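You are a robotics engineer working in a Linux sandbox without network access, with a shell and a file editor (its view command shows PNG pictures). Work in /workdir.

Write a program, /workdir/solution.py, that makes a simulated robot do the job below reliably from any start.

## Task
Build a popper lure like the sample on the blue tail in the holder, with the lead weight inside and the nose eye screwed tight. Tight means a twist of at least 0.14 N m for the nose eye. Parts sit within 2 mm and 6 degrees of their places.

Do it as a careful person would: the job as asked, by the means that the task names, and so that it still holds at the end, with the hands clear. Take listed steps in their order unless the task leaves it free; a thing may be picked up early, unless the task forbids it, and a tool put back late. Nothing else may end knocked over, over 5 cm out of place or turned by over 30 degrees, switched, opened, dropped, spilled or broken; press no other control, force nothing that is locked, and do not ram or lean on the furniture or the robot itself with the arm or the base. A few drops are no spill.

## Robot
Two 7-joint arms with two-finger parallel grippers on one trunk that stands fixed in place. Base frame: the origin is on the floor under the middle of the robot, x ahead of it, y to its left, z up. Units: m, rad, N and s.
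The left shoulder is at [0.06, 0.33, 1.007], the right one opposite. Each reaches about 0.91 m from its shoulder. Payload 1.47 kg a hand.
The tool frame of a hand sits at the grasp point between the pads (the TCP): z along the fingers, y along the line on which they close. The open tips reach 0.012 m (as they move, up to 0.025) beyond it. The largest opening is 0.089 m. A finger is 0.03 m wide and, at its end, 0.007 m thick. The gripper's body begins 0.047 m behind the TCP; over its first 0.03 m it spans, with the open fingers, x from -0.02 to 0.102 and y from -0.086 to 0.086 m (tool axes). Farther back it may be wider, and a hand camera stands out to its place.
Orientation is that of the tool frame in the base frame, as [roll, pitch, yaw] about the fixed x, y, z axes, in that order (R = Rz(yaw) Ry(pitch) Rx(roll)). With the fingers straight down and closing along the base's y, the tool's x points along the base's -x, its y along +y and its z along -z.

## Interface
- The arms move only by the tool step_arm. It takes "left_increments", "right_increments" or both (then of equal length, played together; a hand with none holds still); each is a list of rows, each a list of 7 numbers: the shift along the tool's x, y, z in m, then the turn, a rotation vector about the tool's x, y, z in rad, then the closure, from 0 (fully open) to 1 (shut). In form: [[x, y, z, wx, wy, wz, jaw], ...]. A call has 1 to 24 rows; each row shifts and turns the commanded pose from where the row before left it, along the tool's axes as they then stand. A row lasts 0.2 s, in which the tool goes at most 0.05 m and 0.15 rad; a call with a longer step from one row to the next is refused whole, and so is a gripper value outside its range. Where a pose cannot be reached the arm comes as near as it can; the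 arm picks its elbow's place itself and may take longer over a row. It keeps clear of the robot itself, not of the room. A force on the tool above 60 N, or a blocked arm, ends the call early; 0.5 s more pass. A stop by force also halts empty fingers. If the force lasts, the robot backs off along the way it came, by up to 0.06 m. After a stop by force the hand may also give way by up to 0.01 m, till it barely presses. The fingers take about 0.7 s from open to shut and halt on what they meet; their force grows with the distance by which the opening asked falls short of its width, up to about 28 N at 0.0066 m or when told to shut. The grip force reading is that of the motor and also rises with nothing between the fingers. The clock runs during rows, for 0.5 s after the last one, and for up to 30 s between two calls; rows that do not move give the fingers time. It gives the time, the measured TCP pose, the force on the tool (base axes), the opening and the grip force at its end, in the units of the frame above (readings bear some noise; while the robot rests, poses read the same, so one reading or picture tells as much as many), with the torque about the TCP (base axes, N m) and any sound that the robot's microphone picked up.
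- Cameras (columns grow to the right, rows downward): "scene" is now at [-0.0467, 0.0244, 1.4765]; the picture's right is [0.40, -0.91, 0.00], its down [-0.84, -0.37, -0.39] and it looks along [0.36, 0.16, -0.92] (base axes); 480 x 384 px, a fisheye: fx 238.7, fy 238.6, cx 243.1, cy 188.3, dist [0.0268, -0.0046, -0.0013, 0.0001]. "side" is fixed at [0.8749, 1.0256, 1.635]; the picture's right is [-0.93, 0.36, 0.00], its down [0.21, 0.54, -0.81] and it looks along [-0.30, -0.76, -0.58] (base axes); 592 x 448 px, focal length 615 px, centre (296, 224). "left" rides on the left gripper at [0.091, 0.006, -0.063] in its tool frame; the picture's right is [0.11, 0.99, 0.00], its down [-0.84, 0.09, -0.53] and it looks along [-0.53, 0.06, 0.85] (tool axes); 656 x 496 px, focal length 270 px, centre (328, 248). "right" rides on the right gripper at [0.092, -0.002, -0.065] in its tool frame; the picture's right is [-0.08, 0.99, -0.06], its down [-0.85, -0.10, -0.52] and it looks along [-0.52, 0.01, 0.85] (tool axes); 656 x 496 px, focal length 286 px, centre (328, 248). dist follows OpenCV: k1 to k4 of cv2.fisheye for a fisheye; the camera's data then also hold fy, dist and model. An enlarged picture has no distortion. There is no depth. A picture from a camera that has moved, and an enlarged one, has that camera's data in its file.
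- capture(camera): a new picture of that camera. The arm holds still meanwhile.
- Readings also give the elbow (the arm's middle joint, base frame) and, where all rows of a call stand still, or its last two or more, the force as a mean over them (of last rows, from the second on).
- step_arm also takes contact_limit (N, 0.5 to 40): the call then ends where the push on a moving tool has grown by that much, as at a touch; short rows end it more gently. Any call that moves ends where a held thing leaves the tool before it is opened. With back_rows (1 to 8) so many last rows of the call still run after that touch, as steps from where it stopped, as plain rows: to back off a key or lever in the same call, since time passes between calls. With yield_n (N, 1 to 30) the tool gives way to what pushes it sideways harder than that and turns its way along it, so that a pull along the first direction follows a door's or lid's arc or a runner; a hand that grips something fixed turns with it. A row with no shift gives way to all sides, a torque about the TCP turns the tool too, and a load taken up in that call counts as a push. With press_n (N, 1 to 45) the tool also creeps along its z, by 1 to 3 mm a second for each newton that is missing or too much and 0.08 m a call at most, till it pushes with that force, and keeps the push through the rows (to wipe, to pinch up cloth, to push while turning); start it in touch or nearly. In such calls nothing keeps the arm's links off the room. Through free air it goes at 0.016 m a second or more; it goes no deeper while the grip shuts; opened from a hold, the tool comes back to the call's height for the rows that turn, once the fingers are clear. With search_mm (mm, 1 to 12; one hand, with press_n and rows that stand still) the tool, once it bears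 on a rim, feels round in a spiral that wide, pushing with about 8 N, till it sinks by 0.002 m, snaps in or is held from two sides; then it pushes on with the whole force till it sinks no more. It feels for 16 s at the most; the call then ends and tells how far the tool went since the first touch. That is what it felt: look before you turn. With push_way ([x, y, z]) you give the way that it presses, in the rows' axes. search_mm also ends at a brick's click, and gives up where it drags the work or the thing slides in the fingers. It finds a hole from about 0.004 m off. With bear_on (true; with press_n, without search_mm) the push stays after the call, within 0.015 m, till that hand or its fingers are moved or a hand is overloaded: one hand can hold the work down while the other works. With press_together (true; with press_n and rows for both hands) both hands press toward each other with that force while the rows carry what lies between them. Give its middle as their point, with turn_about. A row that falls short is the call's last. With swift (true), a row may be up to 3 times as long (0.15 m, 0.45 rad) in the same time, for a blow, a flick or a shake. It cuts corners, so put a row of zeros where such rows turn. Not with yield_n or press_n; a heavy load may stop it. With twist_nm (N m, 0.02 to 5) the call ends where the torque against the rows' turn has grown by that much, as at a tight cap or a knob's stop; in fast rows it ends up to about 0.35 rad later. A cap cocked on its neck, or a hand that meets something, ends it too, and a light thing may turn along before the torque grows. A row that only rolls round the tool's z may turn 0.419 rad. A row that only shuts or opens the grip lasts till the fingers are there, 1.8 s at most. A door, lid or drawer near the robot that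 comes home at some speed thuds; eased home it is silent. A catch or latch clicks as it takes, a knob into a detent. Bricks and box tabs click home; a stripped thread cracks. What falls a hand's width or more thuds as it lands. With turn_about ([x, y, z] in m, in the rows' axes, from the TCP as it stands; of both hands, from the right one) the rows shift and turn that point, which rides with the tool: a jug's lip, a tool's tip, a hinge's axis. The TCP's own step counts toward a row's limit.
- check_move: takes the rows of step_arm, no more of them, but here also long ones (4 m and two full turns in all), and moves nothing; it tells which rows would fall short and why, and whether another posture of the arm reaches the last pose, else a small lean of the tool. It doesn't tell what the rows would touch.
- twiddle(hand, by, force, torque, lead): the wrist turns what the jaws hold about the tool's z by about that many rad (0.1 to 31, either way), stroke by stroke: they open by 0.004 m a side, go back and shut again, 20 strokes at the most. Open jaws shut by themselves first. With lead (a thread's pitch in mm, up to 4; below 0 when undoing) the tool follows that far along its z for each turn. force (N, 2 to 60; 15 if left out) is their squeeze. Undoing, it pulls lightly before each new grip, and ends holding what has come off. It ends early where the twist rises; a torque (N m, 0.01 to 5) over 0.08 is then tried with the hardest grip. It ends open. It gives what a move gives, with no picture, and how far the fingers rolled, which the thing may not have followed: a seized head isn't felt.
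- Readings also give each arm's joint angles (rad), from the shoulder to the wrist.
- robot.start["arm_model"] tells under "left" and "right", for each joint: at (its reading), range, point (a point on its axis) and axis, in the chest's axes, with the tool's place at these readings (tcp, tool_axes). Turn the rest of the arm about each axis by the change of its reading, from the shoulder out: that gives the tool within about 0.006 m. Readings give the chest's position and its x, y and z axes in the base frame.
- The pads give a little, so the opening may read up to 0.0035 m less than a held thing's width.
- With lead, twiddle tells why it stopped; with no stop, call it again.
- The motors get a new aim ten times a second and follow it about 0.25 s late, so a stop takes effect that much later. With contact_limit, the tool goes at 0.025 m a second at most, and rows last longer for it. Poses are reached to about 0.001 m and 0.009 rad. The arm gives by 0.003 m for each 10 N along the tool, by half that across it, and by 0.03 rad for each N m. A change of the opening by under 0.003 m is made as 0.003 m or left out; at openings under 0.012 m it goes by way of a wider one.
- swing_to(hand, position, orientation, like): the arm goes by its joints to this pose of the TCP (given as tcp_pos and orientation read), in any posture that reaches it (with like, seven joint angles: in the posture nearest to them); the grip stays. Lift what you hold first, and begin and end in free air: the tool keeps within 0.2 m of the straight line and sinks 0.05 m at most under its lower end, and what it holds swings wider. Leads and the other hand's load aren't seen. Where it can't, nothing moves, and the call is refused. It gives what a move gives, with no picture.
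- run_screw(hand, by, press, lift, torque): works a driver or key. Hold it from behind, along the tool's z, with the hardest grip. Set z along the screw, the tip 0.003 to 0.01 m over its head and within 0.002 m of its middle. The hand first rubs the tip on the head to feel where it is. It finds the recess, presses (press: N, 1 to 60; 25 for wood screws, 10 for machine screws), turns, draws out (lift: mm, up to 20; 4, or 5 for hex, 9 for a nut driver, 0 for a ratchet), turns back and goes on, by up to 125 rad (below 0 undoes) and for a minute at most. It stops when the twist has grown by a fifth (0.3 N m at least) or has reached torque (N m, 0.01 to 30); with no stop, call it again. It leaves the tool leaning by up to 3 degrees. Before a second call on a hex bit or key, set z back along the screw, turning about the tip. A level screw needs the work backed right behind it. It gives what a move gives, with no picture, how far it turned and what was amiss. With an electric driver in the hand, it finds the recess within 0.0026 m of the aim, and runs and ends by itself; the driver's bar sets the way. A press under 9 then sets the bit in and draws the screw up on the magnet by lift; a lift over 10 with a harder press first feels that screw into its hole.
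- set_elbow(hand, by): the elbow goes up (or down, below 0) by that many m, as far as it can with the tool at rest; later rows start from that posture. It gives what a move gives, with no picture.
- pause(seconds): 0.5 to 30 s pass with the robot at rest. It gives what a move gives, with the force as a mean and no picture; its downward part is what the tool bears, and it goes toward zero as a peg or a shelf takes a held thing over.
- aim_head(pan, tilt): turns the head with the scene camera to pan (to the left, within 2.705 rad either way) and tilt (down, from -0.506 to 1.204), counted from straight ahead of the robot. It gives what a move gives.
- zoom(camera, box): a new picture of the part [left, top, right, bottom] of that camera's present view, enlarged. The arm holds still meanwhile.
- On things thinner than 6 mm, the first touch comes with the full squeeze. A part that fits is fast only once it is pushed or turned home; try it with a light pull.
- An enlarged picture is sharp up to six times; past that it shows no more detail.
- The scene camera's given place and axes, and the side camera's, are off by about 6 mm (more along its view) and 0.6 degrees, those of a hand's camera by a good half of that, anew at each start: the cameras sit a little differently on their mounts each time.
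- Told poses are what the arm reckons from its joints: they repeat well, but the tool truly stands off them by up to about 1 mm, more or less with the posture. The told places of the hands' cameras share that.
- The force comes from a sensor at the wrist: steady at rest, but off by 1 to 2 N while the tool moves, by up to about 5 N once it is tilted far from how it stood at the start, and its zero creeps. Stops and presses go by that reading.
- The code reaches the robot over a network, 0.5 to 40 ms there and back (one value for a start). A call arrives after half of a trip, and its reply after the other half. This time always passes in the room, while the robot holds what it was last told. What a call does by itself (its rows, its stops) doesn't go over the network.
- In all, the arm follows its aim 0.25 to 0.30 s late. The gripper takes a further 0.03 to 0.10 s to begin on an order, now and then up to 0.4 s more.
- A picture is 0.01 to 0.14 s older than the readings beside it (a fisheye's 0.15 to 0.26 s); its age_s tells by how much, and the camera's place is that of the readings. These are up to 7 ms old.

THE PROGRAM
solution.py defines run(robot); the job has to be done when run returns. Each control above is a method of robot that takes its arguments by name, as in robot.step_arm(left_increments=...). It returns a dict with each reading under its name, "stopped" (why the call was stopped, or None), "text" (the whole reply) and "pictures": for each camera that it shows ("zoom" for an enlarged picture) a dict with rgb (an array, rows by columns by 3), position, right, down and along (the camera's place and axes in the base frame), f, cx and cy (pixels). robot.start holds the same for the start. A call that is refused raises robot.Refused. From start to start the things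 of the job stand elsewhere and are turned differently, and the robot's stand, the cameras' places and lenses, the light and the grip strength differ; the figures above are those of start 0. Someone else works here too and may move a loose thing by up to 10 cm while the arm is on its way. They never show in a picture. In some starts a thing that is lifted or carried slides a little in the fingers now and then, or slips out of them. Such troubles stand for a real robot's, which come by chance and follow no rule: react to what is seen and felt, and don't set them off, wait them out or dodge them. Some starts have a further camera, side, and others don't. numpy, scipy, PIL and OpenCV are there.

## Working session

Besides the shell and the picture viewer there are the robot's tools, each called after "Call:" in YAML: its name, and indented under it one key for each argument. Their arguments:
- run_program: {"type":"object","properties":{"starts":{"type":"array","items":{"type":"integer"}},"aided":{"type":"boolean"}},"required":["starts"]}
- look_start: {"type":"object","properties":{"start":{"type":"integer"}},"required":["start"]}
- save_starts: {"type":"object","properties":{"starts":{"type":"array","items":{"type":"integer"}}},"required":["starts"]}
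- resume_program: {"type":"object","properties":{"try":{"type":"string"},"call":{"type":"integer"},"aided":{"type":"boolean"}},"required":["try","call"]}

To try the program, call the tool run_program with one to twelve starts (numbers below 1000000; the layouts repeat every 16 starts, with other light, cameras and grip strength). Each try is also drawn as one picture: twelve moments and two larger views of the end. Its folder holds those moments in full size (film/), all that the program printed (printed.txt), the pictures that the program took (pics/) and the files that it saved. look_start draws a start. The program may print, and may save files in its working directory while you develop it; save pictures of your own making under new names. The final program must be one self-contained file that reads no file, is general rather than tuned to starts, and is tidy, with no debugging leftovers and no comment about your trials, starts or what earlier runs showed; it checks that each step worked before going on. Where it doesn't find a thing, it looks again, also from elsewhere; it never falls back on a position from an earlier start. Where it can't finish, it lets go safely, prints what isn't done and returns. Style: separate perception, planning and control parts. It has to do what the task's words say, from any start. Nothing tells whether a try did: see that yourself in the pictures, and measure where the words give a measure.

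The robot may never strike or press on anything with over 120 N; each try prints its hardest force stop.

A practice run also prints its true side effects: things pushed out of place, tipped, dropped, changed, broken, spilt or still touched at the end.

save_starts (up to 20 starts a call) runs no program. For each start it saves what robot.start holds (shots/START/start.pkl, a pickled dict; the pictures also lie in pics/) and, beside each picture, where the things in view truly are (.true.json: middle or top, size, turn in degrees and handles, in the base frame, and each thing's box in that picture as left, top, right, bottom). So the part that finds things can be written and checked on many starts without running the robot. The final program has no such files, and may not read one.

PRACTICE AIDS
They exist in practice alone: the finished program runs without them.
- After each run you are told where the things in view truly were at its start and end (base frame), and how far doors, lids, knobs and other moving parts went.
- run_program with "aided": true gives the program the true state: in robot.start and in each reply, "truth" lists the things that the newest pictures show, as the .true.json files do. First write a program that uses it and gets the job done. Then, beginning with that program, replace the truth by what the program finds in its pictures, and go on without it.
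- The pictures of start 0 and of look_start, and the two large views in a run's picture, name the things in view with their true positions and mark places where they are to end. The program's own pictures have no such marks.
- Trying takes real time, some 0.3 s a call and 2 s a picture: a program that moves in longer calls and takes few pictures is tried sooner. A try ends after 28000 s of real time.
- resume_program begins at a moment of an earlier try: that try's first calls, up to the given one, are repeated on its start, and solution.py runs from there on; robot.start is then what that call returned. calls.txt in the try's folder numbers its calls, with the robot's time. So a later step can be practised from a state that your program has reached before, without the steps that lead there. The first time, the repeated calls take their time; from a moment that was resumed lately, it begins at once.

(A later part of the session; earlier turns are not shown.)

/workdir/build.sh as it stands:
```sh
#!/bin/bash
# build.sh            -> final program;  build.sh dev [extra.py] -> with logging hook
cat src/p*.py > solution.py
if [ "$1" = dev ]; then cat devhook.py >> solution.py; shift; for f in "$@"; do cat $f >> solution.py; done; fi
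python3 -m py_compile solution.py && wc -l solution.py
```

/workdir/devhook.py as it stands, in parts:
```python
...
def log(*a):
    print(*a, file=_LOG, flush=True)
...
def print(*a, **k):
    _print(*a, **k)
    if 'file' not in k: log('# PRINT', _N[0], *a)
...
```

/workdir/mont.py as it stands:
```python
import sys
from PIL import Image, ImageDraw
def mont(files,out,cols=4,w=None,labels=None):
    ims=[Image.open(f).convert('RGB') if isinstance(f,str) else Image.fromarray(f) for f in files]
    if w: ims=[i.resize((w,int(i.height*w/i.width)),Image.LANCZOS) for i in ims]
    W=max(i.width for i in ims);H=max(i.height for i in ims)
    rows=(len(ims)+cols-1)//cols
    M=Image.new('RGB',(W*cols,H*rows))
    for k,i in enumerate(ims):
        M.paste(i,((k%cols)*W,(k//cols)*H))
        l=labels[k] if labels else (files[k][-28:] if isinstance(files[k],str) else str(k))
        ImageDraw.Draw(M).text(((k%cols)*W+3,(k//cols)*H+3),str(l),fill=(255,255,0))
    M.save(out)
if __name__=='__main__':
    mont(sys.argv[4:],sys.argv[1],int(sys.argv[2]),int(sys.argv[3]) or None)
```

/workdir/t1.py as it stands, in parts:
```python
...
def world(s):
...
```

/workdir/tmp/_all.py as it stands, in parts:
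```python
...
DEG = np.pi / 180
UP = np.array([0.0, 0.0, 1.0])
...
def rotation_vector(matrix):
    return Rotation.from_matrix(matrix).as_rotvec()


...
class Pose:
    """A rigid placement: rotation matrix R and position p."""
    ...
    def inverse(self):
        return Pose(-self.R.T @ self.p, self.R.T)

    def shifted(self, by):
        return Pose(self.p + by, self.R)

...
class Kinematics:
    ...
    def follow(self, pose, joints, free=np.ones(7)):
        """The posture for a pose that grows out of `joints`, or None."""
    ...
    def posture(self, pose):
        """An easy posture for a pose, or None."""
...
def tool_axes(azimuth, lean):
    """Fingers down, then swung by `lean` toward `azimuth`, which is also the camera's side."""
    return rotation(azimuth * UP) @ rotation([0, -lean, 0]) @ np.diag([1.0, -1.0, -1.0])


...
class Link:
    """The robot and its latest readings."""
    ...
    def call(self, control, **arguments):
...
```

```bash
cd /workdir && cat src/p2_vision.py src/p3_scene.py
```

```text
# =============================================================================
# Perception
# =============================================================================

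class View:
    """A pinhole picture with its camera's pose. `mount` corrects the pose that the robot tells."""

    def __init__(self, picture, mount=Pose()):
        axes = np.array([picture["right"], picture["down"], picture["along"]]).T
        self.told = Pose(picture["position"], Rotation.from_matrix(axes).as_matrix())
        self.camera = self.told * mount
        self.f = picture["f"]
        self.centre = np.array([picture["cx"], picture["cy"]]) - 0.5
        self.rgb = picture["rgb"]
        self.size = np.array(self.rgb.shape[1::-1])
        self.smooth = cv2.GaussianBlur(self.rgb.astype(np.float32), (0, 0), 1.0)
        self.clear = np.ones(self.rgb.shape[:2], np.uint8)
        self.fields = {}

    def project(self, points):
        local = (np.asarray(points) - self.camera.p) @ self.camera.R
        return self.centre + self.f * local[..., :2] / np.maximum(local[..., 2:], 1e-3)

    def ray(self, pixel):
        return self.camera.R @ np.append((pixel - self.centre) / self.f, 1.0)

    def on_plane(self, pixel, point, normal=UP):
        ray = self.ray(pixel)
        return self.camera.p + ray * ((point - self.camera.p) @ normal) / (ray @ normal)

    def pixels_per_metre(self, point):
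        return self.f / max((point - self.camera.p) @ self.camera.axis, 1e-3)

    def without(self, clouds):
        """The same view, blind to the things that these points outline."""
        view = copy(self)
        view.clear = self.clear.copy()
        for cloud in clouds:
            hull = cv2.convexHull(np.clip(self.project(cloud), -2e4, 2e4).astype(np.int32))
            cv2.fillConvexPoly(view.clear, hull, 0)
        return view

    def shows(self, pixels):
        inside = np.all((pixels > 2) & (pixels < self.size - 3), axis=-1)
        index = np.clip(pixels, 0, self.size - 1).astype(int)
        return inside & (self.clear[index[..., 1], index[..., 0]] > 0)

    def colours(self, pixels):
        grid = np.asarray(pixels, np.float32)
        return cv2.remap(self.smooth, grid, None, cv2.INTER_LINEAR, borderMode=cv2.BORDER_REPLICATE)

    def edge_field(self, step):
        """Edge directions as vectors at twice their angle, one for each step x step pixels."""
        if step not in self.fields:
            fine = max(step // 2, 1)
            image = self.smooth if step == 1 else cv2.GaussianBlur(self.smooth, (0, 0), 0.5 * fine)
            gradient = (cv2.Sobel(image, -1, 1, 0) + 1j * cv2.Sobel(image, -1, 0, 1)) / 8
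            tensor = (gradient ** 2).mean(2)
            floor = (1.5 + 0.025 * image.mean(2)) ** 2 / fine
            field = tensor / (np.abs(tensor) + floor)
            self.fields[step] = cv2.GaussianBlur(np.dstack([field.real, field.imag]), (0, 0), 0.5 * step)
        return self.fields[step][::step, ::step] * self.clear[::step, ::step, None]

    def outline(self, shape, pose):
        """The thing's edge points in its own frame, their pixels and their normals in the picture."""
        points, tangents = shape.outline(pose.inverse()(self.camera.p))
        pixels = self.project(pose(points))
        along = unit(self.project(pose(points + 1e-5 * tangents)) - pixels)
        return points, pixels, along[:, ::-1] * [1, -1]


def slide_outline(view, shape, pose, reach, grain, normal=UP):
    """Slides the thing in a plane by up to `reach` to where its outline lies best on edges.

    Returns the score and the pose.
    """
    scale = view.pixels_per_metre(pose.p)
    step = max(int(round(grain * scale)), 1)
    span = int(reach * scale / step) + 1
    points, pixels, normals = view.outline(shape, pose)
    near = np.all(np.abs(pixels - view.size / 2) < view.size / 2 + span * step, axis=1)
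    if not near.any():
        return 0.0, pose
    cells = np.round(pixels[near] / step).astype(int)
    corner, size = cells.min(0), np.ptp(cells, axis=0) + 1
    x, y = normals[near].T
    template = np.zeros((size[1], size[0], 2), np.float32)
    np.add.at(template, tuple((cells - corner).T[::-1]), np.c_[x * x - y * y, 2 * x * y])
    window = cv2.warpAffine(view.edge_field(step), np.c_[np.eye(2), span - corner], tuple(size + 2 * span))
    _, score, _, best = cv2.minMaxLoc(cv2.matchTemplate(window, template, cv2.TM_CCORR))
    middle = pose(points.mean(0))
    found = view.on_plane(view.project(middle) + step * (np.array(best) - span), middle, normal)
    return score / len(points), pose.shifted(found - middle)


def nearest_edges(view, pixels, normals, reach):
    """Offsets along the normals to the nearest clear edge, and which points have one."""
    offsets = np.arange(-int(reach) - 3, int(reach) + 4)
    grid = pixels[:, None] + normals[:, None] * offsets[:, None]
    along = (normals[:, ::-1] * [1, -1])[:, None]
    colours = np.mean([view.colours(grid + k * along) for k in (-2, 0, 2)], axis=0)
    slope = np.linalg.norm(colours[:, 2:] - colours[:, :-2], axis=2) / 2
    left, middle, right = slope[:, :-2], slope[:, 1:-1], slope[:, 2:]
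    peak = (middle > left) & (middle >= right) & (middle > 2.5)
    merit = np.where(peak, np.sqrt(middle) * np.exp(-(offsets[2:-2] / reach) ** 2), 0)
    best = np.arange(len(pixels)), merit.argmax(1)
    bend = np.minimum(left[best] - 2 * middle[best] + right[best], -1e-6)
    found = offsets[2:-2][best[1]] + np.clip(0.5 * (left[best] - right[best]) / bend, -1, 1)
    return found, peak[best]


def fit_outline(view, shape, pose, shift, turn=0, pivot=(0, 0, 0), reach=1.2 * MM):
    """Settles the outline on the picture's edges.

    `shift` and `turn` tell by base axis how far the pose may plausibly be off, about the thing's point `pivot`.
    Returns the share of the outline that lies on edges, and the pose.
    """
    about = pose(pivot)
    scale = view.pixels_per_metre(about)

    def placed(x):
        return pose.turned(x[3:] * turn, about).shifted(x[:3] * shift)

    x = np.zeros(6)
    for shrink in (1, 1, 0.7, 0.5, 0.35, 0.25, 0.2, 0.2):
        points, pixels, normals = view.outline(shape, placed(x))
        seen = view.shows(pixels)
        if seen.sum() < max(12, 0.4 * len(seen)):
            return 0.0, pose
        points, pixels, normals = points[seen], pixels[seen], normals[seen]
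        window = np.clip(shrink * reach * scale, 2.5, 30)
        offsets, found = nearest_edges(view, pixels, normals, window)
        moved = [view.project(placed(x + 1e-3 * e)(points)) - pixels for e in np.eye(6)]
        jacobian = np.sum(np.array(moved) * normals, axis=2).T / 1e-3
        spread = 0.3 * window
        weights = found / (1 + (offsets / spread) ** 2) ** 2 / (2 * spread) ** 2
        x += np.linalg.solve(np.eye(6) + (jacobian.T * weights) @ jacobian, jacobian.T @ (weights * offsets) - x)
    return np.mean(found & (np.abs(offsets) < 1.3)), placed(x)


SURE_MATCH, GOOD_MATCH, FAIR_MATCH = 0.6, 0.46, 0.35


def best(finds):
    """The (score, pose) pair with the highest score."""
    return max(finds, key=lambda find: find[0])


def distinct(finds, count):
    """The best poses that lie apart from each other."""
    kept = []
    for _, pose in sorted(finds, key=lambda find: -find[0]):
        if all(np.linalg.norm((pose.p - other.p)[:2]) > 30 * MM for other in kept):
            kept.append(pose)
    return kept[:count]


def cell_middles(view, height, cols, rows):
    """Where the middles of a grid over the picture lie at a height, and how far each cell reaches."""
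    for cell in product(range(cols), range(rows)):
        spot = view.on_plane((np.array(cell) + 0.5) * view.size / [cols, rows], height * UP)
        yield spot, 0.55 * max(view.size / [cols, rows]) / view.pixels_per_metre(spot)


def red_and_blue(view, points):
    """The shares of the points that look red and that look blue."""
    red, green, blue = view.colours(view.project(points)[None])[0].T
    return np.mean(red > 2 * np.maximum(green, blue)), np.mean(blue > 1.12 * red + 5)


def tail_guesses(view):
    """Places where the top of the tail may be, at any height of a work bench."""
    finds = [slide_outline(view, TAIL, Pose(spot), reach, 1.2 * MM)
             for height in np.arange(0.80, 0.95, 0.015) for spot, reach in cell_middles(view, height, 3, 2)]
    return distinct([(score * (1 + red_and_blue(view, pose(TAIL.cloud))[1]), pose) for score, pose in finds], 4)


def confirm_tail(view, guess):
    """The pose of the top of the tail, if the close view shows it there."""
    sight = unit(guess.p - view.camera.p)
    _, pose = best(slide_outline(view, TAIL, guess.shifted(depth * sight), 5 * MM, 0.5 * MM)
                   for depth in np.arange(-72, 73, 6) * MM)
    support, pose = fit_outline(view, TAIL, pose, 10 * MM)
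    return pose if support > 0.7 and red_and_blue(view, pose(TAIL.cloud))[1] > 0.1 else None


def sight_wire(top_view, tip_view, tail):
    """Both ends of the wire, each as a view and the place where it shows them, or None."""
    _, top = slide_outline(top_view, TAIL, tail, 18 * MM, 0.7 * MM)
    top_support, top = fit_outline(top_view, TAIL_RIM, top, 10 * MM, reach=1.5 * MM)
    _, tip = slide_outline(tip_view, WIRE_END, top.shifted(WIRE_LENGTH * UP), 3 * MM, 0.08 * MM)
    tip_support, tip = fit_outline(tip_view, WIRE_END, tip, 10 * MM * LEVEL, reach=0.3 * MM)
    return [(top_view, top.p), (tip_view, tip.p)] if min(top_support, tip_support) > 0.5 else None


def solve_mount(sightings, tail):
    """How the camera truly sits on the hand, and where the wire's tip is for that arm."""
    def misfit(x):
        mount, errors = Pose(x[:3], rotation(x[3:6])), [x[:3] / (4 * MM), x[3:6] / 0.006]
        for sighting in sightings:
            for (view, end), point, depth_weight in zip(sighting, (x[6:9], x[9:12]), (1 / (0.3 * MM), 0)):
                seen, due = view.camera.inverse()(end), (view.told * mount).inverse()(point)
                errors += [(seen[:2] * due[2] / seen[2] - due[:2]) / (0.1 * MM),
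                           [(seen[2] * (1 + x[12]) - due[2]) * depth_weight]]
        return np.concatenate(errors + [[x[12] / 0.005]])

    start = np.r_[np.zeros(6), tail.p, tail.p + WIRE_LENGTH * UP, 0]
    rough = least_squares(misfit, start, loss="soft_l1", f_scale=2, x_scale=1e-3).x
    x = least_squares(misfit, rough, loss="cauchy", f_scale=2, x_scale=1e-3).x
    return Pose(x[:3], rotation(x[3:6])), x[9:12]


def find_turn(view, shape, pose, period, reach, pivot=(0, 0, 0)):
    """Finds a thing near a place, whatever its turn about the vertical."""
    return best(slide_outline(view, shape, pose.turned(angle * UP, pose(pivot)), reach, 0.6 * MM)
                for angle in np.arange(-period / 2, period / 2 + DEG, 5 * DEG))


def holder_yaw(sightings):
    """The heading of the line through the holder's two screws."""
    yaws = []
    for (view, top), _ in sightings:
        _, pose = find_turn(view, TAIL_AND_SCREWS, Pose(top), np.pi, 3 * MM)
        yaws.append(fit_outline(view, TAIL_AND_SCREWS, pose, 2 * MM, 0.1 * UP, reach=2 * MM)[1].yaw)
    return min(yaws, key=lambda yaw: np.abs(wrap(np.array(yaws) - yaw, np.pi)).sum())


def find_sample(view, tail):
    spot = tail.p + (SAMPLE_HEIGHT - TAIL_HEIGHT) * UP
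    _, pose = best(slide_outline(view, SAMPLE, Pose(spot, tilted(yaw, np.pi / 2)), 0.2, 2.5 * MM)
                   for yaw in np.arange(0, 360, 4) * DEG)
    support, pose = fit_outline(view, SAMPLE, pose, 4 * MM, 0.05 * UP, reach=5 * MM)
    return pose if support > 0.7 else None


def part_guesses(views, part, tilt, table):
    """Poses in which the part may be resting on the table with this tilt."""
    shape = COLLAR_DISC if part is COLLAR else part.shape
    yaws, grid = ([0], (4, 3)) if tilt % 180 == 0 and part is not NOSE else (range(0, 360, 15), (2, 2))
    finds = []
    for view in views:
        for spot, reach in cell_middles(view, table, *grid):
            _, pose = best(slide_outline(view, shape, part.resting(tilted(yaw * DEG, tilt * DEG), spot), reach, MM)
                           for yaw in yaws)
            score, pose = find_turn(view, shape, pose, 10 * DEG * (len(yaws) > 1), 5 * MM, part.middle)
            if has_colour(view, part, pose):
                finds.append((score, pose))
    return distinct(finds, 3)


def has_colour(view, part, pose):
    red, blue = red_and_blue(view, pose(part.shape.cloud))
    return red > 0.3 if part is HEAD else red < 0.3


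def settle(view, shape, pose, shift, turn, pivot):
    """Fits the outline, and rates the match by both the nearness and the direction of the edges."""
    support, pose = fit_outline(view, shape, pose, shift, turn, pivot)
    return (support + slide_outline(view, shape, pose, 0, 0.4 * MM)[0]) / 2, pose


def find_resting(view, part, guess, reach, turn=20 * DEG):
    """How well a part shows that rests near the guess, and its pose."""
    turn *= part in (COLLAR, NOSE) or not stands(guess)
    pivot = part.grip * UP if part is NOSE else part.middle
    _, pose = find_turn(view, part.shape, guess, turn, reach, pivot)
    _, pose = slide_outline(view, part.shape, pose, MM, 0.3 * MM)
    match, pose = settle(view, part.shape, pose, [3 * MM, 3 * MM, MM], 0.1 * UP * (turn > 0), pivot)
    return match * (abs(pose.p[2] - guess.p[2]) < 5 * MM), pose.at_height(guess.p[2])


def identify(view, part, middle, table):
    """How well a part shows whose middle seems to be at a point, whichever way it rests, and its pose."""
    finds = []
    for tilt in part.tilts:
        guess = part.resting(tilted(0, tilt * DEG), table * UP)
        guess = guess.shifted(view.on_plane(view.project(middle), guess(part.middle)) * LEVEL)
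        match, pose = find_resting(view, part, guess, 14 * MM, 2 * np.pi)
        finds.append((0.9 * match if finds else match, pose))
    return best(finds)


def find_held(view, part, expected, hinge):
    """How well a part shows between the pads, and its pose. It may have slid, or tipped about the `hinge`."""
    pivot = part.grip * UP
    unmoved = settle(view, part.shape, expected, 2 * MM, 0.03, pivot)
    sight = unit(expected(pivot) - view.camera.p)
    tipped = [expected.turned(angle * hinge, expected(pivot)) for angle in np.arange(-30, 31, 5) * DEG]
    _, pose = best(slide_outline(view, part.shape, pose.shifted(depth * sight), 10 * MM, 0.5 * MM, sight)
                   for pose in tipped for depth in np.arange(-6, 11, 2) * MM)
    match, pose = settle(view, part.shape, pose, 2 * MM, 0.05, pivot)
    return best([unmoved, (0.9 * match, pose)])


def find_tip(view, tip):
    """How well the wire's tip shows near its expected place, and where."""
    _, pose = slide_outline(view, WIRE_END, Pose(tip), 2.5 * MM, 0.08 * MM)
    support, pose = fit_outline(view, WIRE_END, pose, MM * LEVEL, reach=0.3 * MM)
    return support, pose.p


def turn_to_painted_eye(view, pose):
    """The head's pose with the turn that its painted eye shows. With none in front, they face sideways."""
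    band = circle(22 * MM, PAINTED_EYE_HEIGHT, 180)
    outward, facing = unit(band * LEVEL), unit((view.camera.p - pose.p) * LEVEL)
    red, green, blue = view.colours(view.project(pose.p + band)[None])[0].T
    yellow = (green - blue > 0.3 * red + 5) & (outward @ facing > 0.4)
    if yellow.sum() < 4:
        return Pose(pose.p).spun(heading(facing))
    pose = Pose(pose.p).spun(heading(outward[yellow].mean(0)) - np.pi / 2)
    _, pose = best(slide_outline(view, PAINTED_HEAD, pose.spun(angle), 0, 0.3 * MM)
                   for angle in np.arange(-16, 17, 2) * DEG)
    return fit_outline(view, PAINTED_HEAD, pose, MM, 0.05 * UP)[1]


def find_threaded(view, part, place):
    """How well a part shows on the wire, in its place or a little higher, and its pose."""
    facing = unit((view.camera.p - place.p) * LEVEL)
    shape = {WEIGHT: WEIGHT_TOP, NOSE: NOSE_TOP}.get(part, part.shape)
    turns = np.arange(0, part.period, 5 * DEG) if part in (COLLAR, NOSE) else [0]
    _, pose = best(slide_outline(view, shape, place.spun(angle).shifted(rise * UP), 3 * MM, 0.4 * MM, facing)
                   for angle in turns for rise in np.arange(0, 11, 5) * MM)
    match, pose = settle(view, shape, pose, [0.7 * MM, 0.7 * MM, 2 * MM], [0.01, 0.01, 0.1], part.middle)
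    return match * (pose.p[2] > place.p[2] - 3 * MM), turn_to_painted_eye(view, pose) if part is HEAD else pose


class Bench:
    """What is known of the things on the bench."""

    def __init__(self, tail):
        self.tail = tail
        self.sample = None
        self.loose = {}
        self.threaded = []
        self.bare_spots = []

    @property
    def tip(self):
        return self.tail.p + WIRE_LENGTH * UP

    @property
    def table(self):
        return self.tail.p[2] - TAIL_HEIGHT

    def place(self, part):
        return self.tail.shifted(part.seat * UP)

    def on_table(self, point):
        return np.append(point[:2], self.table)

    def resting(self, part, pose):
        return part.resting(pose.R, self.on_table(pose(part.middle)))

    def missing(self):
        """The parts whose places are not known, the easiest to see first."""
        return [part for part in (HEAD, BODY, COLLAR, WEIGHT, NOSE) if part not in [*self.loose, *self.threaded]]

    def note_tip(self, tip):
        self.tail = self.tail.shifted(tip - self.tip)

    def note_loose(self, part, pose):
        self.loose[part] = pose
        self.bare_spots.append(pose(part.middle))

    def note_sample(self, sample):
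        """The first sight of the sample also settles which end of the holder the hook ring is to face."""
        if sample and not self.sample and not self.threaded and sample.axis @ self.tail.R[:, 0] < 0:
            self.tail = self.tail.spun(np.pi)
        self.sample = sample or self.sample

    def clouds(self, but=None):
        """Points over the surface of each known thing."""
        things = {**self.loose, **{part: self.place(part) for part in self.threaded}}
        clouds = [pose(part.shape.cloud) for part, pose in things.items() if part is not but]
        clouds += [self.tail(box_cloud(HOLDER_BOX)), self.tail(TAIL.cloud), self.tip + WIRE.cloud]
        return clouds + ([self.sample(SAMPLE_CLOUD)] if self.sample else [])
```

```bash
cd /workdir && for n in 128 131; do echo == $n; grep "^#\|REFUSED" runs/016_start$n/log.txt | tail -14 | cut -c1-260; tail -12 runs/016_start$n/log.txt | cut -c1-330; done
```

```text
== 128
# 222 lower => 0.000 0.0s
# 223 transfer  nose eye => T(L P([656.  343.3 826.3] yaw-34.9 tilt180.0) -> P([663.8 131.9 995.5] yaw166.2 tilt80.0) wire=True) 0.2s
# 228 find_resting v228 nose eye P([631.8 360.2 808.6] yaw55.1 tilt100.0) 0.008 => [0.708, P([630.1 361.1 808.6] yaw60.3 tilt100.0)] 0.1s
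# 230 lower => 0.000 0.0s
# 236 find_held v236 nose eye P([665.4 131.8 992.5] yaw76.2 tilt0.2) [-235.3 -971.9   -0.7] => [0.644, P([667.2 131.8 992.4] yaw78.9 tilt0.8)] 0.4s
# 237 find_tip v237 [685.8 126.5 974. ] => [0.000, [685.  124.8 974. ]] 0.0s
# 239 lower => 0.006 0.0s
# PRINT 240 Setback with the nose eye: the left hand did not get to its place (out of reach).
242 REFUSED swing_to was refused: it found no way there; nothing moved
# PRINT 242 Stopped: swing_to was refused: it found no way there; nothing moved.
243 REFUSED swing_to was refused: it found no way there; nothing moved
# PRINT 243 Stopped: swing_to was refused: it found no way there; nothing moved.
# PRINT 243 Not mounted: nose eye
# real time 329 s
238 t334.5 step_ l 3 rows [ -9.   -1.5  18.5 -45.8 -10.2  -0.9]  -> p [ 663.7  133.3 1012.8] F [1.1, -0.9, 0.3] T [-0.01, 0.05, 0.08] w22.4 g 28.1  
239 t336.4 step_ l 7 rows [-16.2   0.1  -2.7   0.    0.    0. ] {'contact_limit': 3} -> p [ 661.2  133.5 1001.8] F [1.0, -0.5, 1.2] T [0.01, 0.09, 0.05] w22.4 g 27.9  {'left hand out of reach, approached as far as the arm can': 'row 7 (row 7: joint 1, 5 at its end (1 is at the shoulder); short by 0.004 m and 0.0 rad)'}
# 239 lower => 0.006 0.0s
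240 t337.3 step_ l 4 rows [ 19.8   0.8 -17.3 -38.3 -11.4  -1.8]  -> p [ 661.3  132.6 1010.2] F [0.9, -0.4, 0.7] T [0.02, 0.08, 0.02] w22.4 g 27.9  {'left hand out of reach, approached as far as the arm can': 'row 2 (row 2: joint 1, 5 at its end (1 is at the shoulder); short by 0.009 m and 0.035 rad)'}
# PRINT 240 Setback with the nose eye: the left hand did not get to its place (out of reach).
241 t338.9 step_ l 5 rows [150.6   0.1  25.5   0.    0.    0. ]  -> p [ 661.1  131.3 1162.7] F [1.1, -0.4, 0.1] T [0.0, 0.01, 0.01] w22.4 g 28.3  
242 REFUSED swing_to was refused: it found no way there; nothing moved
# PRINT 242 Stopped: swing_to was refused: it found no way there; nothing moved.
243 REFUSED swing_to was refused: it found no way there; nothing moved
# PRINT 243 Stopped: swing_to was refused: it found no way there; nothing moved.
# PRINT 243 Not mounted: nose eye
# real time 329 s
== 131
# 183 find_threaded v183 red head P([638.8  73.5 926.9] yaw-86.8 tilt0.0) => [0.722, P([639.   72.6 927.1] yaw140.0 tilt0.0)] 0.2s
# 187 lower => 0.000 0.0s
# 190 lower => 0.000 0.0s
# 196 find_threaded v196 red head P([638.8  73.5 926.9] yaw-86.8 tilt0.0) => [0.729, P([639.2  73.3 927.1] yaw95.8 tilt0.0)] 0.2s
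# 196 transfer  nose eye => T(R P([553.  -87.3 826.1] yaw-49.9 tilt180.0) -> P([619.9  61.1 995.3] yaw-146.8 tilt80.0) wire=True) 0.2s
# 202 find_resting v202 nose eye P([534.  -64.8 809.2] yaw40.1 tilt100.0) 0.008 => [0.720, P([534.1 -65.  809.2] yaw40.5 tilt100.0)] 0.1s
# 204 lower => 0.000 0.0s
# PRINT 208 Setback with the nose eye: the right hand did not get to its place (out of reach).
210 REFUSED swing_to was refused: it found no way there; nothing moved
# PRINT 210 Stopped: swing_to was refused: it found no way there; nothing moved.
211 REFUSED swing_to was refused: it found no way there; nothing moved
# PRINT 211 Stopped: swing_to was refused: it found no way there; nothing moved.
# PRINT 211 Not mounted: nose eye
# real time 289 s
205 t285.9 step_ r 2 rows [0. 0. 0. 0. 0. 0.]  -> p [553.2 -87.4 827.2] F [0.0, -0.1, 0.8] T [0.0, -0.01, 0.01] w22.4 g 28.0  
206 t288.2 step_ r 8 rows [   0.     0.  -272.1    0.     0.     0. ]  -> p [ 553.2  -87.7 1099.8] F [0.1, 0.0, 0.7] T [-0.01, -0.01, -0.01] w22.4 g 28.0  
207 t292.7 swing r   -> p [ 602.    49.5 1164.5] F [0.1, 0.1, 0.6] T [-0.07, 0.1, -0.02] w22.0 g 28.0  
208 t294.1 step_ r 5 rows [-144.1    0.   -25.1    0.     0.     0. ]  -> p [ 601.4   49.4 1109.7] F [0.0, 0.1, 0.6] T [-0.07, 0.11, -0.01] w22.0 g 28.3  {'right hand out of reach, approached as far as the arm can': 'row 3 (row 3: joint 1, 5 at its end (1 is at the shoulder); short by 0.03 m and 0.017 rad)'}
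# PRINT 208 Setback with the nose eye: the right hand did not get to its place (out of reach).
209 t295.1 step_ r 2 rows [53.7 -0.1  9.2  0.   0.   0. ]  -> p [ 601.6   49.5 1164.2] F [0.3, -0.6, 0.4] T [-0.06, 0.07, 0.09] w22.0 g 27.6  
210 REFUSED swing_to was refused: it found no way there; nothing moved
# PRINT 210 Stopped: swing_to was refused: it found no way there; nothing moved.
211 REFUSED swing_to was refused: it found no way there; nothing moved
# PRINT 211 Stopped: swing_to was refused: it found no way there; nothing moved.
# PRINT 211 Not mounted: nose eye
# real time 289 s
```

```bash
cd /workdir && ls runs/016_start131 runs/016_start131/film; tail -8 runs/016_start131/calls.txt | cut -c1-600; cat t1.py | head -50; cat dv.py
```

```text
runs/016_start131:
calls.txt
film
film.png
fits.pkl
log.txt
pics
printed.txt
solution.py
views.pkl

runs/016_start131/film:
00_0s.png
01_18s.png
02_40s.png
03_56s.png
04_73s.png
05_92s.png
06_118s.png
07_141s.png
08_169s.png
09_203s.png
10_257s.png
11_295s.png
202 280.7 s zoom
203 281.6 s step_arm
204 284.5 s step_arm
205 285.9 s step_arm
206 288.2 s step_arm
207 292.7 s swing_to
208 294.1 s step_arm
209 295.1 s step_arm
from dv import *
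sys.path.insert(0,'tmp');from lay import layout
NAMES = {WEIGHT: 'lead weight', BODY: 'white lure body', COLLAR: 'silver hook collar', HEAD: 'red lure head', NOSE: 'nose eye'}
ST=[0,1,2,3,4,5,22,7,8,57,26,11,12,13,14,31]
def world(s):
    T=layout(s);d=pickle.load(open(f'shots/{s}/start.pkl','rb'))
    table=T['lead weight']['foot_top_z'][0]
    t=T.get('blue lure tail',dict(centre=[.733,.02],yaw=-90))
    b=Bench(Pose([*t['centre'][:2],table+TAIL_HEIGHT]).spun(t['yaw']*DEG))
    b.sample=Pose(b.tail([-.03,.09,SAMPLE_HEIGHT-TAIL_HEIGHT]),tilted(t['yaw']*DEG+np.pi/2,np.pi/2))
    for p in PARTS:
        e=T[NAMES[p]];b.loose[p]=p.resting(tilted(e['yaw']*DEG,e['tilt']*DEG),b.on_table(np.array(e['centre'])))
        if p is COLLAR:b.loose[p]=b.loose[p]*Pose([-.005,0,0])
    b.bare_spots=[q.p for q in b.loose.values()]
    chest=Pose(d["chest position"], np.array(d["chest axes"]).T)
    arms=[Kinematics(d['arm_model'][x],chest) for x in('left','right')]

    return b,Planner(b,arms)
def desc(arm,tool):
    az=heading(tool.R[:,1])+np.pi/2;return '%4d/%3d'%(wrap(az-arm.bearing(tool.p))/DEG,round(np.arctan2(tool.R[2,0],-tool.R[2,2])/DEG))
def use(P,a):P.arms.sort(key=lambda x:x is not a)
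if __name__=='__main__':
  for s in ST:
    b,P=world(s);row='%2d cal%d tab%d'%(s%16,len(list(P.wire_viewpoints())),len(list(P.table_viewpoints())))
    for p in PARTS:
        t0=time.time()
        while True:
            t=P.transfer(p)
            if t is None: row+=' | NONE';break
            use(P,t.arm);cl=np.concatenate(b.clouds(but=p))
            row+=' | %s%s%s>%s r%2d'%('' if t.to_wire else 'RELAY','LR'[int(t.arm.outward<0)],desc(t.arm,t.source*t.grip),desc(t.arm,t.goal*t.grip),gap(t.source*t.grip,gripper_boxes(p.width+.012),cl)/MM)
            if t.to_wire:break
            b.loose[p]=t.goal
        del b.loose[p];b.threaded.append(p);row+=' %.0fs'%(time.time()-t0)
    row+=' side%s'%desc(P.arms[0],next(P.side_viewpoints()))
    k=P.stroke(NOSE,b.place(NOSE),-np.pi/2);row+=' str %s'%(k and 'LR'[int(k[0].outward<0)]+desc(*k))
    print(row.replace('  ',' ').replace('/ ','/'),flush=True)
import glob,pickle,sys,time
_src=''.join(open(f).read() for f in sorted(glob.glob('/workdir/src/p*.py')))
open('/workdir/tmp/_all.py','w').write(_src)
exec(compile(_src,'/workdir/tmp/_all.py','exec'))
from mont import mont
np.set_printoptions(precision=2,suppress=True,linewidth=200)
def draw(view,items,gamma=1):
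    im=(255*(view.rgb/255.)**gamma).astype(np.uint8).copy()
    for sh,po in items:
        _,px,_=view.outline(sh,po)
        for q,s in zip(px,view.shows(px)): cv2.circle(im,(int(q[0]*16),int(q[1]*16)),20,(0,255,0) if s else (255,0,255),-1,cv2.LINE_AA,4)
    return im

def views(folder):
    out={}
    with open(folder+'/views.pkl','rb') as f:
        while True:
            try:n,side,pic,m,po,w=pickle.load(f)
            except EOFError: break
            pic['rgb']=cv2.imdecode(pic['rgb'],1);po=Pose(**po)
            v=View(pic,Pose(**m)).without([po(box_corners(b)) for b in finger_boxes(w)]);v.n=n;v.side=side;v.tool=po;v.width=w;v.pic=pic;out[n]=v
    return out


def fits(folder,V=None):
    V=V or views(folder);out=[]
    with open(folder+'/fits.pkl','rb') as f:
        while True:
            try:name,a=pickle.load(f)
            except EOFError: break
            out.append((name,[V[x] if k=='view' else Pose(**x) if k=='pose' else PARTS[x] if k=='part' else x for k,x in a]))
    return out
```

```bash
cd /workdir && cat > tmp/k1.py <<'E'
import sys;sys.path.insert(0,'/workdir')
from t1 import *
b,P=world(3)
for a in P.arms: print(a.low,a.high,a.at,a.axes)
R=P.arms[1]
tool=Pose([.6199,.0611,.9953],tool_axes((180-146.8)*DEG,100*DEG))
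print(tool.yaw/DEG)
for az in (180-146.8,-146.8):
  tool=Pose([.602,.0495,1.1645],tool_axes(az*DEG,100*DEG))
  j=R.posture(tool);print(tool.yaw/DEG,j)
  if j is not None:
    for dz in (0.05,.1,.15,.17):
        j=R.follow(tool.shifted(-dz*UP),j);print(j)
E
OMP_NUM_THREADS=1 python3 tmp/k1.py
```

```text
[-3.05 -2.02 -3.05 -0.05 -3.05 -1.66 -3.05] [3.05 2.06 3.05 3.16 3.05 3.11 3.05] [ 0.86 -0.46 -0.44  2.06 -0.19  1.51 -2.66] [[ 0.    0.   -1.  ]
 [ 0.76  0.65  0.  ]
 [ 0.29 -0.34 -0.9 ]
 [ 0.44  0.88 -0.19]
 [-0.89  0.46  0.06]
 [ 0.46  0.89  0.  ]
 [-0.   -0.    1.  ]]
[-3.05 -2.02 -3.05 -0.05 -3.05 -1.66 -3.05] [3.05 2.06 3.05 3.16 3.05 3.11 3.05] [ 0.77 -0.25  0.07  1.82  0.02  1.58 -2.3 ] [[ 0.    0.    1.  ]
 [-0.69  0.72  0.  ]
 [-0.18 -0.17  0.97]
 [-0.74  0.67 -0.02]
 [ 0.67  0.74  0.  ]
 [-0.74  0.67 -0.  ]
 [ 0.    0.   -1.  ]]
-146.80000000000004
-146.80000000000004 [ 0.63  0.37  0.    2.08  0.06 -1.06 -0.04]
[ 0.63  0.48  0.    2.09  0.06 -1.17 -0.03]
[ 0.63  0.6   0.    2.07  0.05 -1.28 -0.02]
[ 0.63  0.74 -0.    2.03  0.05 -1.38 -0.02]
[ 0.63  0.79 -0.    2.01  0.05 -1.41 -0.02]
33.2 None
```

View /workdir/runs/016_start131/film.png

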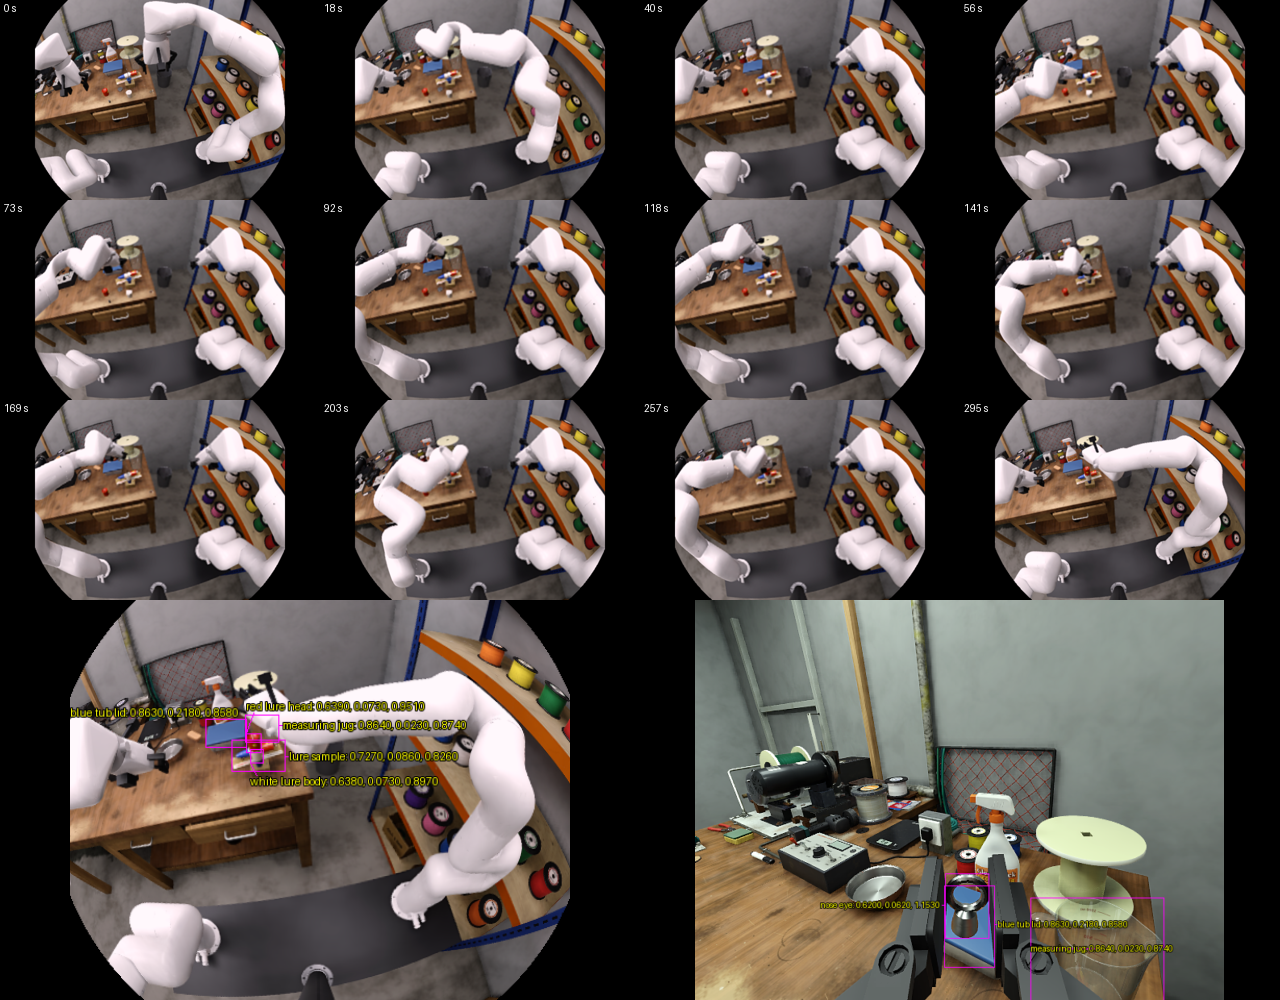

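```bash
cd /workdir && python3 - <<'E'
s=open('devhook.py').read()
s=s.replace("""    return r
_KEYS""","""    j = np.array(r[side + '_joint angles'])
    log('   J', j, 'E', np.round(np.array(r[side + '_elbow']) * 1e3), ('like %s off %.2f' % (np.array(kw['like']), np.abs(j - kw['like']).max())) if 'like' in kw else '')
    return r
_KEYS""")
open('devhook.py','w').write(s)
E
cat > x6.py <<'E'
def _run(robot):
    link = Link(robot)
    print({k:(v if k not in('pictures','arm_model') else '') for k,v in robot.start.items()})
    def sw(p, az, lean, like):
        g = Pose(p, tool_axes(az*DEG, lean*DEG))
        try:
            r = link.call("swing_to", hand='right', position=g.p.tolist(), like=like, orientation=Rotation.from_matrix(g.R).as_euler("xyz").tolist())
            print(r['text'][:300].split('time')[0], r['right_joint angles'], r['time'])
        except Setback as e: print(e)
    def chk(p, az, lean):
        st = link.readings
        cur = Pose(st['right_tcp_pos'], Rotation.from_euler('xyz', st['right_orientation']).as_matrix())
        g = cur.inverse()*Pose(p, tool_axes(az*DEG, lean*DEG))
        r = robot.check_move(right_increments=[np.r_[g.p, rotation_vector(g.R), 1].tolist()])
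        print(az, lean, r)
    chk([.602,.0495,1.1645], 33.2, 100)
    chk([.602,.0495,1.0], 33.2, 100)
    sw([.602,.0495,1.1645], 33.2, 60, [0.63,0.37,0.,2.08,0.0,0.3,-0.04])
    chk([.602,.0495,1.1645], 33.2, 100)
    chk([.602,.0495,1.0], 33.2, 100)
    sw([.602,.0495,1.1645], 33.2, 100, [0.63,0.37,0.,2.08,0.06,-1.06,-0.04])
    chk([.602,.0495,1.0], 33.2, 100)
E
./build.sh dev x6.py
```

```text
1536 solution.py
```

Call:
resume_program:
  try: "016_start131"
  call: 206

```text
start 131: the program ran to its end; ended at 295 s after 7 calls; force stops 0; side effects: popper eye is still touched; picture: runs/017_start131/film.png
truly, at the start (base frame, m): lead weight middle [0.511, 0.235, 0.811], turned 0.0 degrees; white lure body middle [0.536, 0.082, 0.824], turned -58.0 degrees; silver hook collar middle [0.612, 0.156, 0.805], turned 178.0 degrees; red lure head middle [0.593, 0.268, 0.825], turned -13.0 degrees; nose eye middle [0.545, -0.078, 0.806], turned 40.0 degrees; blue lure tail middle [0.639, 0.073, 0.889], turned -87.0 degrees
truly, at the end (base frame, m): lead weight middle [0.639, 0.073, 0.873], turned -33.0 degrees; white lure body middle [0.638, 0.073, 0.897], turned -59.0 degrees; silver hook collar middle [0.639, 0.069, 0.923], turned -86.0 degrees; red lure head middle [0.639, 0.073, 0.951], turned -84.0 degrees; nose eye middle [0.621, 0.063, 1.154], turned 124.0 degrees; blue lure tail middle [0.639, 0.073, 0.889], turned -87.0 degrees; lure sample middle [0.727, 0.086, 0.826], turned -78.0 degrees; measuring jug middle [0.864, 0.023, 0.874], turned 101.0 degrees; blue tub lid middle [0.863, 0.218, 0.858], turned -87.0 degrees
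truly, parts that move: tackle drawer slides from 0 (shut) to 320 (open) mm: 39.8 at the start, 39.8 to 39.8 on the way, 39.8 at the end; tool drawer slides from 0 (shut) to 320 (open) mm: 0 at the start, 0 to 0 on the way, 0 at the end
 angles: [0.04, -0.883, 0.002, 2.478, -0.023, 1.023, 0.054]\nleft_elbow: [-0.1332, 0.338, 1.2331]\nright_tcp_pos: [0.5529, -0.0876, 1.0998]\nright_orientation: [-3.14, 0.0, -0.862]\nright_contact_force: [0.1, 0.0, 0.7]\nright_ft_torque: [-0.01, -0.01, -0.01]\nright_gripper_width: 0.0224\nright_grasp_force: 27.5\nright_joint angles: [0.447, 0.271, 0.014, 1.318, -0.003, 1.55, 1.321]\nright_elbow: [0.1762, -0.2741, 1.2752]\nright joints allow a turn about the tool's z of: [1.745, -4.538]\nchest position: [0.0003, -0.0001, 1.007]\nchest axes: [[1.0, 0.0, 0.0], [0.0, 1.0, 0.0], [0.0, 0.0, 1.0]]\nhead pan, tilt: [-0.197, 0.932]", 'time': 288.2, 'left_tcp_pos': [0.4002, 0.3193, 1.1272], 'left_orientation': [3.138, -0.525, 0.005], 'left_contact_force': [0.2, 0.0, -0.5], 'left_ft_torque': [0.01, 0.01, -0.01], 'left_gripper_width': 0.0888, 'left_grasp_force': 0.0, 'left_joint angles': [0.04, -0.883, 0.002, 2.478, -0.023, 1.023, 0.054], 'left_elbow': [-0.1332, 0.338, 1.2331], 'right_tcp_pos': [0.5529, -0.0876, 1.0998], 'right_orientation': [-3.14, 0.0, -0.862], 'right_contact_force': [0.1, 0.0, 0.7], 'right_ft_torque': [-0.01, -0.01, -0.01], 'right_gripper_width': 0.0224, 'right_grasp_force': 27.5, 'right_joint angles': [0.447, 0.271, 0.014, 1.318, -0.003, 1.55, 1.321], 'right_elbow': [0.1762, -0.2741, 1.2752], "right joints allow a turn about the tool's z of": [1.745, -4.538], 'chest position': [0.0003, -0.0001, 1.007], 'chest axes': [[1.0, 0.0, 0.0], [0.0, 1.0, 0.0], [0.0, 0.0, 1.0]], 'head pan, tilt': [-0.197, 0.932], 'pictures': '', 'arm_model':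 ''}
33.2 100 {'stopped': None, 'text': 'every row is in reach', 'every row is in reach': '', 'pictures': {}}
33.2 100 {'stopped': None, 'text': 'every row is in reach', 'every row is in reach': '', 'pictures': {}}
 [0.426, 0.052, 0.171, 1.953, -0.194, 0.091, 0.195] 290.9
33.2 100 {'stopped': None, 'text': 'every row is in reach', 'every row is in reach': '', 'pictures': {}}
33.2 100 {'stopped': None, 'text': 'every row is in reach', 'every row is in reach': '', 'pictures': {}}
 [2.367, -0.639, -1.557, 2.044, -3.021, 0.745, 2.384] 294.9
33.2 100 {'stopped': None, 'text': 'right hand would fall short: row 1 (row 1: joint 5 at its end (1 is at the shoulder); short by 0.13 m and 0.017 rad; another posture of the arm reaches the last pose)', 'right hand would fall short': 'row 1 (row 1: joint 5 at its end (1 is at the shoulder); short by 0.13 m and 0.017 rad; another posture of the arm reaches the last pose)', 'pictures': {}}
```

```bash
cd /workdir && for n in 129 130 132 133; do echo == $n; grep -B3 -A1 "held thing\|left the tool" runs/016_start$n/log.txt | cut -c1-250; done; grep -B3 -A1 "held thing\|left the tool" runs/015_start*/log.txt | cut -c1-250
```

```text
== 129
131 t159.7 step_ l 11 rows [-33.9   0.   43.3   0.    0.    0. ] {'contact_limit': 4} -> p [620.5  94.9 820.2] F [-0.2, -0.4, 0.5] T [0.08, 0.0, 0.04] w54.1 g 0.0  
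# 131 lower => 0.000 0.0s
132 t161.4 step_ l 2 rows [0. 0. 0. 0. 0. 0.]  -> p [620.6  94.9 821.3] F [-0.3, -0.4, 3.5] T [0.08, 0.05, 0.01] w42.2 g 27.8  
133 t163.9 step_ l 8 rows [ 169.2    0.  -216.5    0.     0.     0. ]  -> p [ 620.1   95.3 1095.7] F [-0.2, -0.6, 0.6] T [0.11, 0.0, 0.04] w12.8 g 2.7 stopped in row 8 (left hand): the held thing left the tool; the commanded pose is now the  {'heard'
# PRINT 133 Setback with the hook collar: the left hand did not get to its place (stopped in row 8 (left hand): the held thing left the tool; the commanded pose is now the measured one).
134 t165.2 step_ l 2 rows [0. 0. 0. 0. 0. 0.]  -> p [ 620.1   95.3 1095.7] F [-0.4, -0.4, 0.8] T [0.1, 0.0, 0.04] w34.6 g 0.1  {'heard': 'thud'}
== 130
== 132
85 t86.5 step_ l 12 rows [-33.9   0.   43.4   0.    0.    0. ] {'contact_limit': 4} -> p [523.3 163.8 831.4] F [-0.1, -0.2, 0.0] T [0.01, -0.01, 0.01] w26.1 g 0.1  
# 85 lower => 0.000 0.0s
86 t87.6 step_ l 2 rows [0. 0. 0. 0. 0. 0.]  -> p [523.3 163.8 831.4] F [0.0, -0.2, 0.4] T [0.04, 0.01, 0.01] w13.7 g 28.1  
87 t89.1 step_ l 8 rows [ 164.1    0.  -210.     0.     0.     0. ]  -> p [ 522.8  164.2 1018. ] F [0.3, -0.2, 0.0] T [0.01, 0.03, -0.02] w0.0 g 22.4 stopped in row 6 (left hand): the held thing left the tool; the commanded pose is now the  {'heard':
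# PRINT 87 Setback with the lead weight: the left hand did not get to its place (stopped in row 6 (left hand): the held thing left the tool; the commanded pose is now the measured one).
88 t90.5 step_ l 2 rows [0. 0. 0. 0. 0. 0.]  -> p [ 522.8  164.1 1018. ] F [0.3, -0.2, 0.0] T [0.02, 0.04, -0.01] w33.9 g 0.0  
--
289 REFUSED swing_to was refused: it found no way there; nothing moved
# PRINT 289 Setback with the nose eye: swing_to was refused: it found no way there; nothing moved.
290 t389.9 swing l   -> p [ 580.6  105.  1093.4] F [-0.5, -0.3, -0.5] T [0.04, -0.06, 0.0] w22.2 g 27.7  
291 t391.3 step_ l 7 rows [ -1.5  -0.1 247.3   0.    0.    0. ]  -> p [581.2 104.7 941.2] F [-0.7, -0.5, -0.1] T [0.07, -0.1, -0.01] w0.0 g 20.4 stopped in row 5 (left hand): the held thing left the tool; the commanded pose is now the  {'heard': 'thu
# PRINT 291 Stopped: the left hand did not get to its place (stopped in row 5 (left hand): the held thing left the tool; the commanded pose is now the measured one).
292 t392.7 step_ l 2 rows [0. 0. 0. 0. 0. 0.]  -> p [581.1 104.8 941. ] F [-0.9, -0.5, -0.6] T [0.07, -0.13, -0.02] w33.9 g 0.0  
== 133
216 t306.0 step_ l 11 rows [-23.3   0.   49.8   0.    0.    0. ] {'contact_limit': 4} -> p [647.5 -50.7 820.2] F [0.5, -0.4, -0.3] T [0.04, 0.07, 0.01] w34.0 g 0.1  
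# 216 lower => 0.000 0.0s
217 t307.1 step_ l 2 rows [0. 0. 0. 0. 0. 0.]  -> p [647.5 -50.7 820.3] F [0.3, -0.5, -0.2] T [0.04, 0.05, 0.01] w22.6 g 27.6  
218 t308.6 step_ l 8 rows [ 115.6    0.  -247.9    0.     0.     0. ]  -> p [647.1 -50.8 957.9] F [0.9, -0.8, -0.6] T [0.1, 0.12, 0.03] w0.0 g 22.5 stopped in row 4 (left hand): the held thing left the tool; the commanded pose is now the  
# PRINT 218 Setback with the nose eye: the left hand did not get to its place (stopped in row 4 (left hand): the held thing left the tool; the commanded pose is now the measured one).
219 t309.7 step_ l 2 rows [0. 0. 0. 0. 0. 0.]  -> p [647.2 -50.8 958. ] F [0.8, -0.8, -0.6] T [0.09, 0.1, 0.03] w34.0 g 0.0  
```

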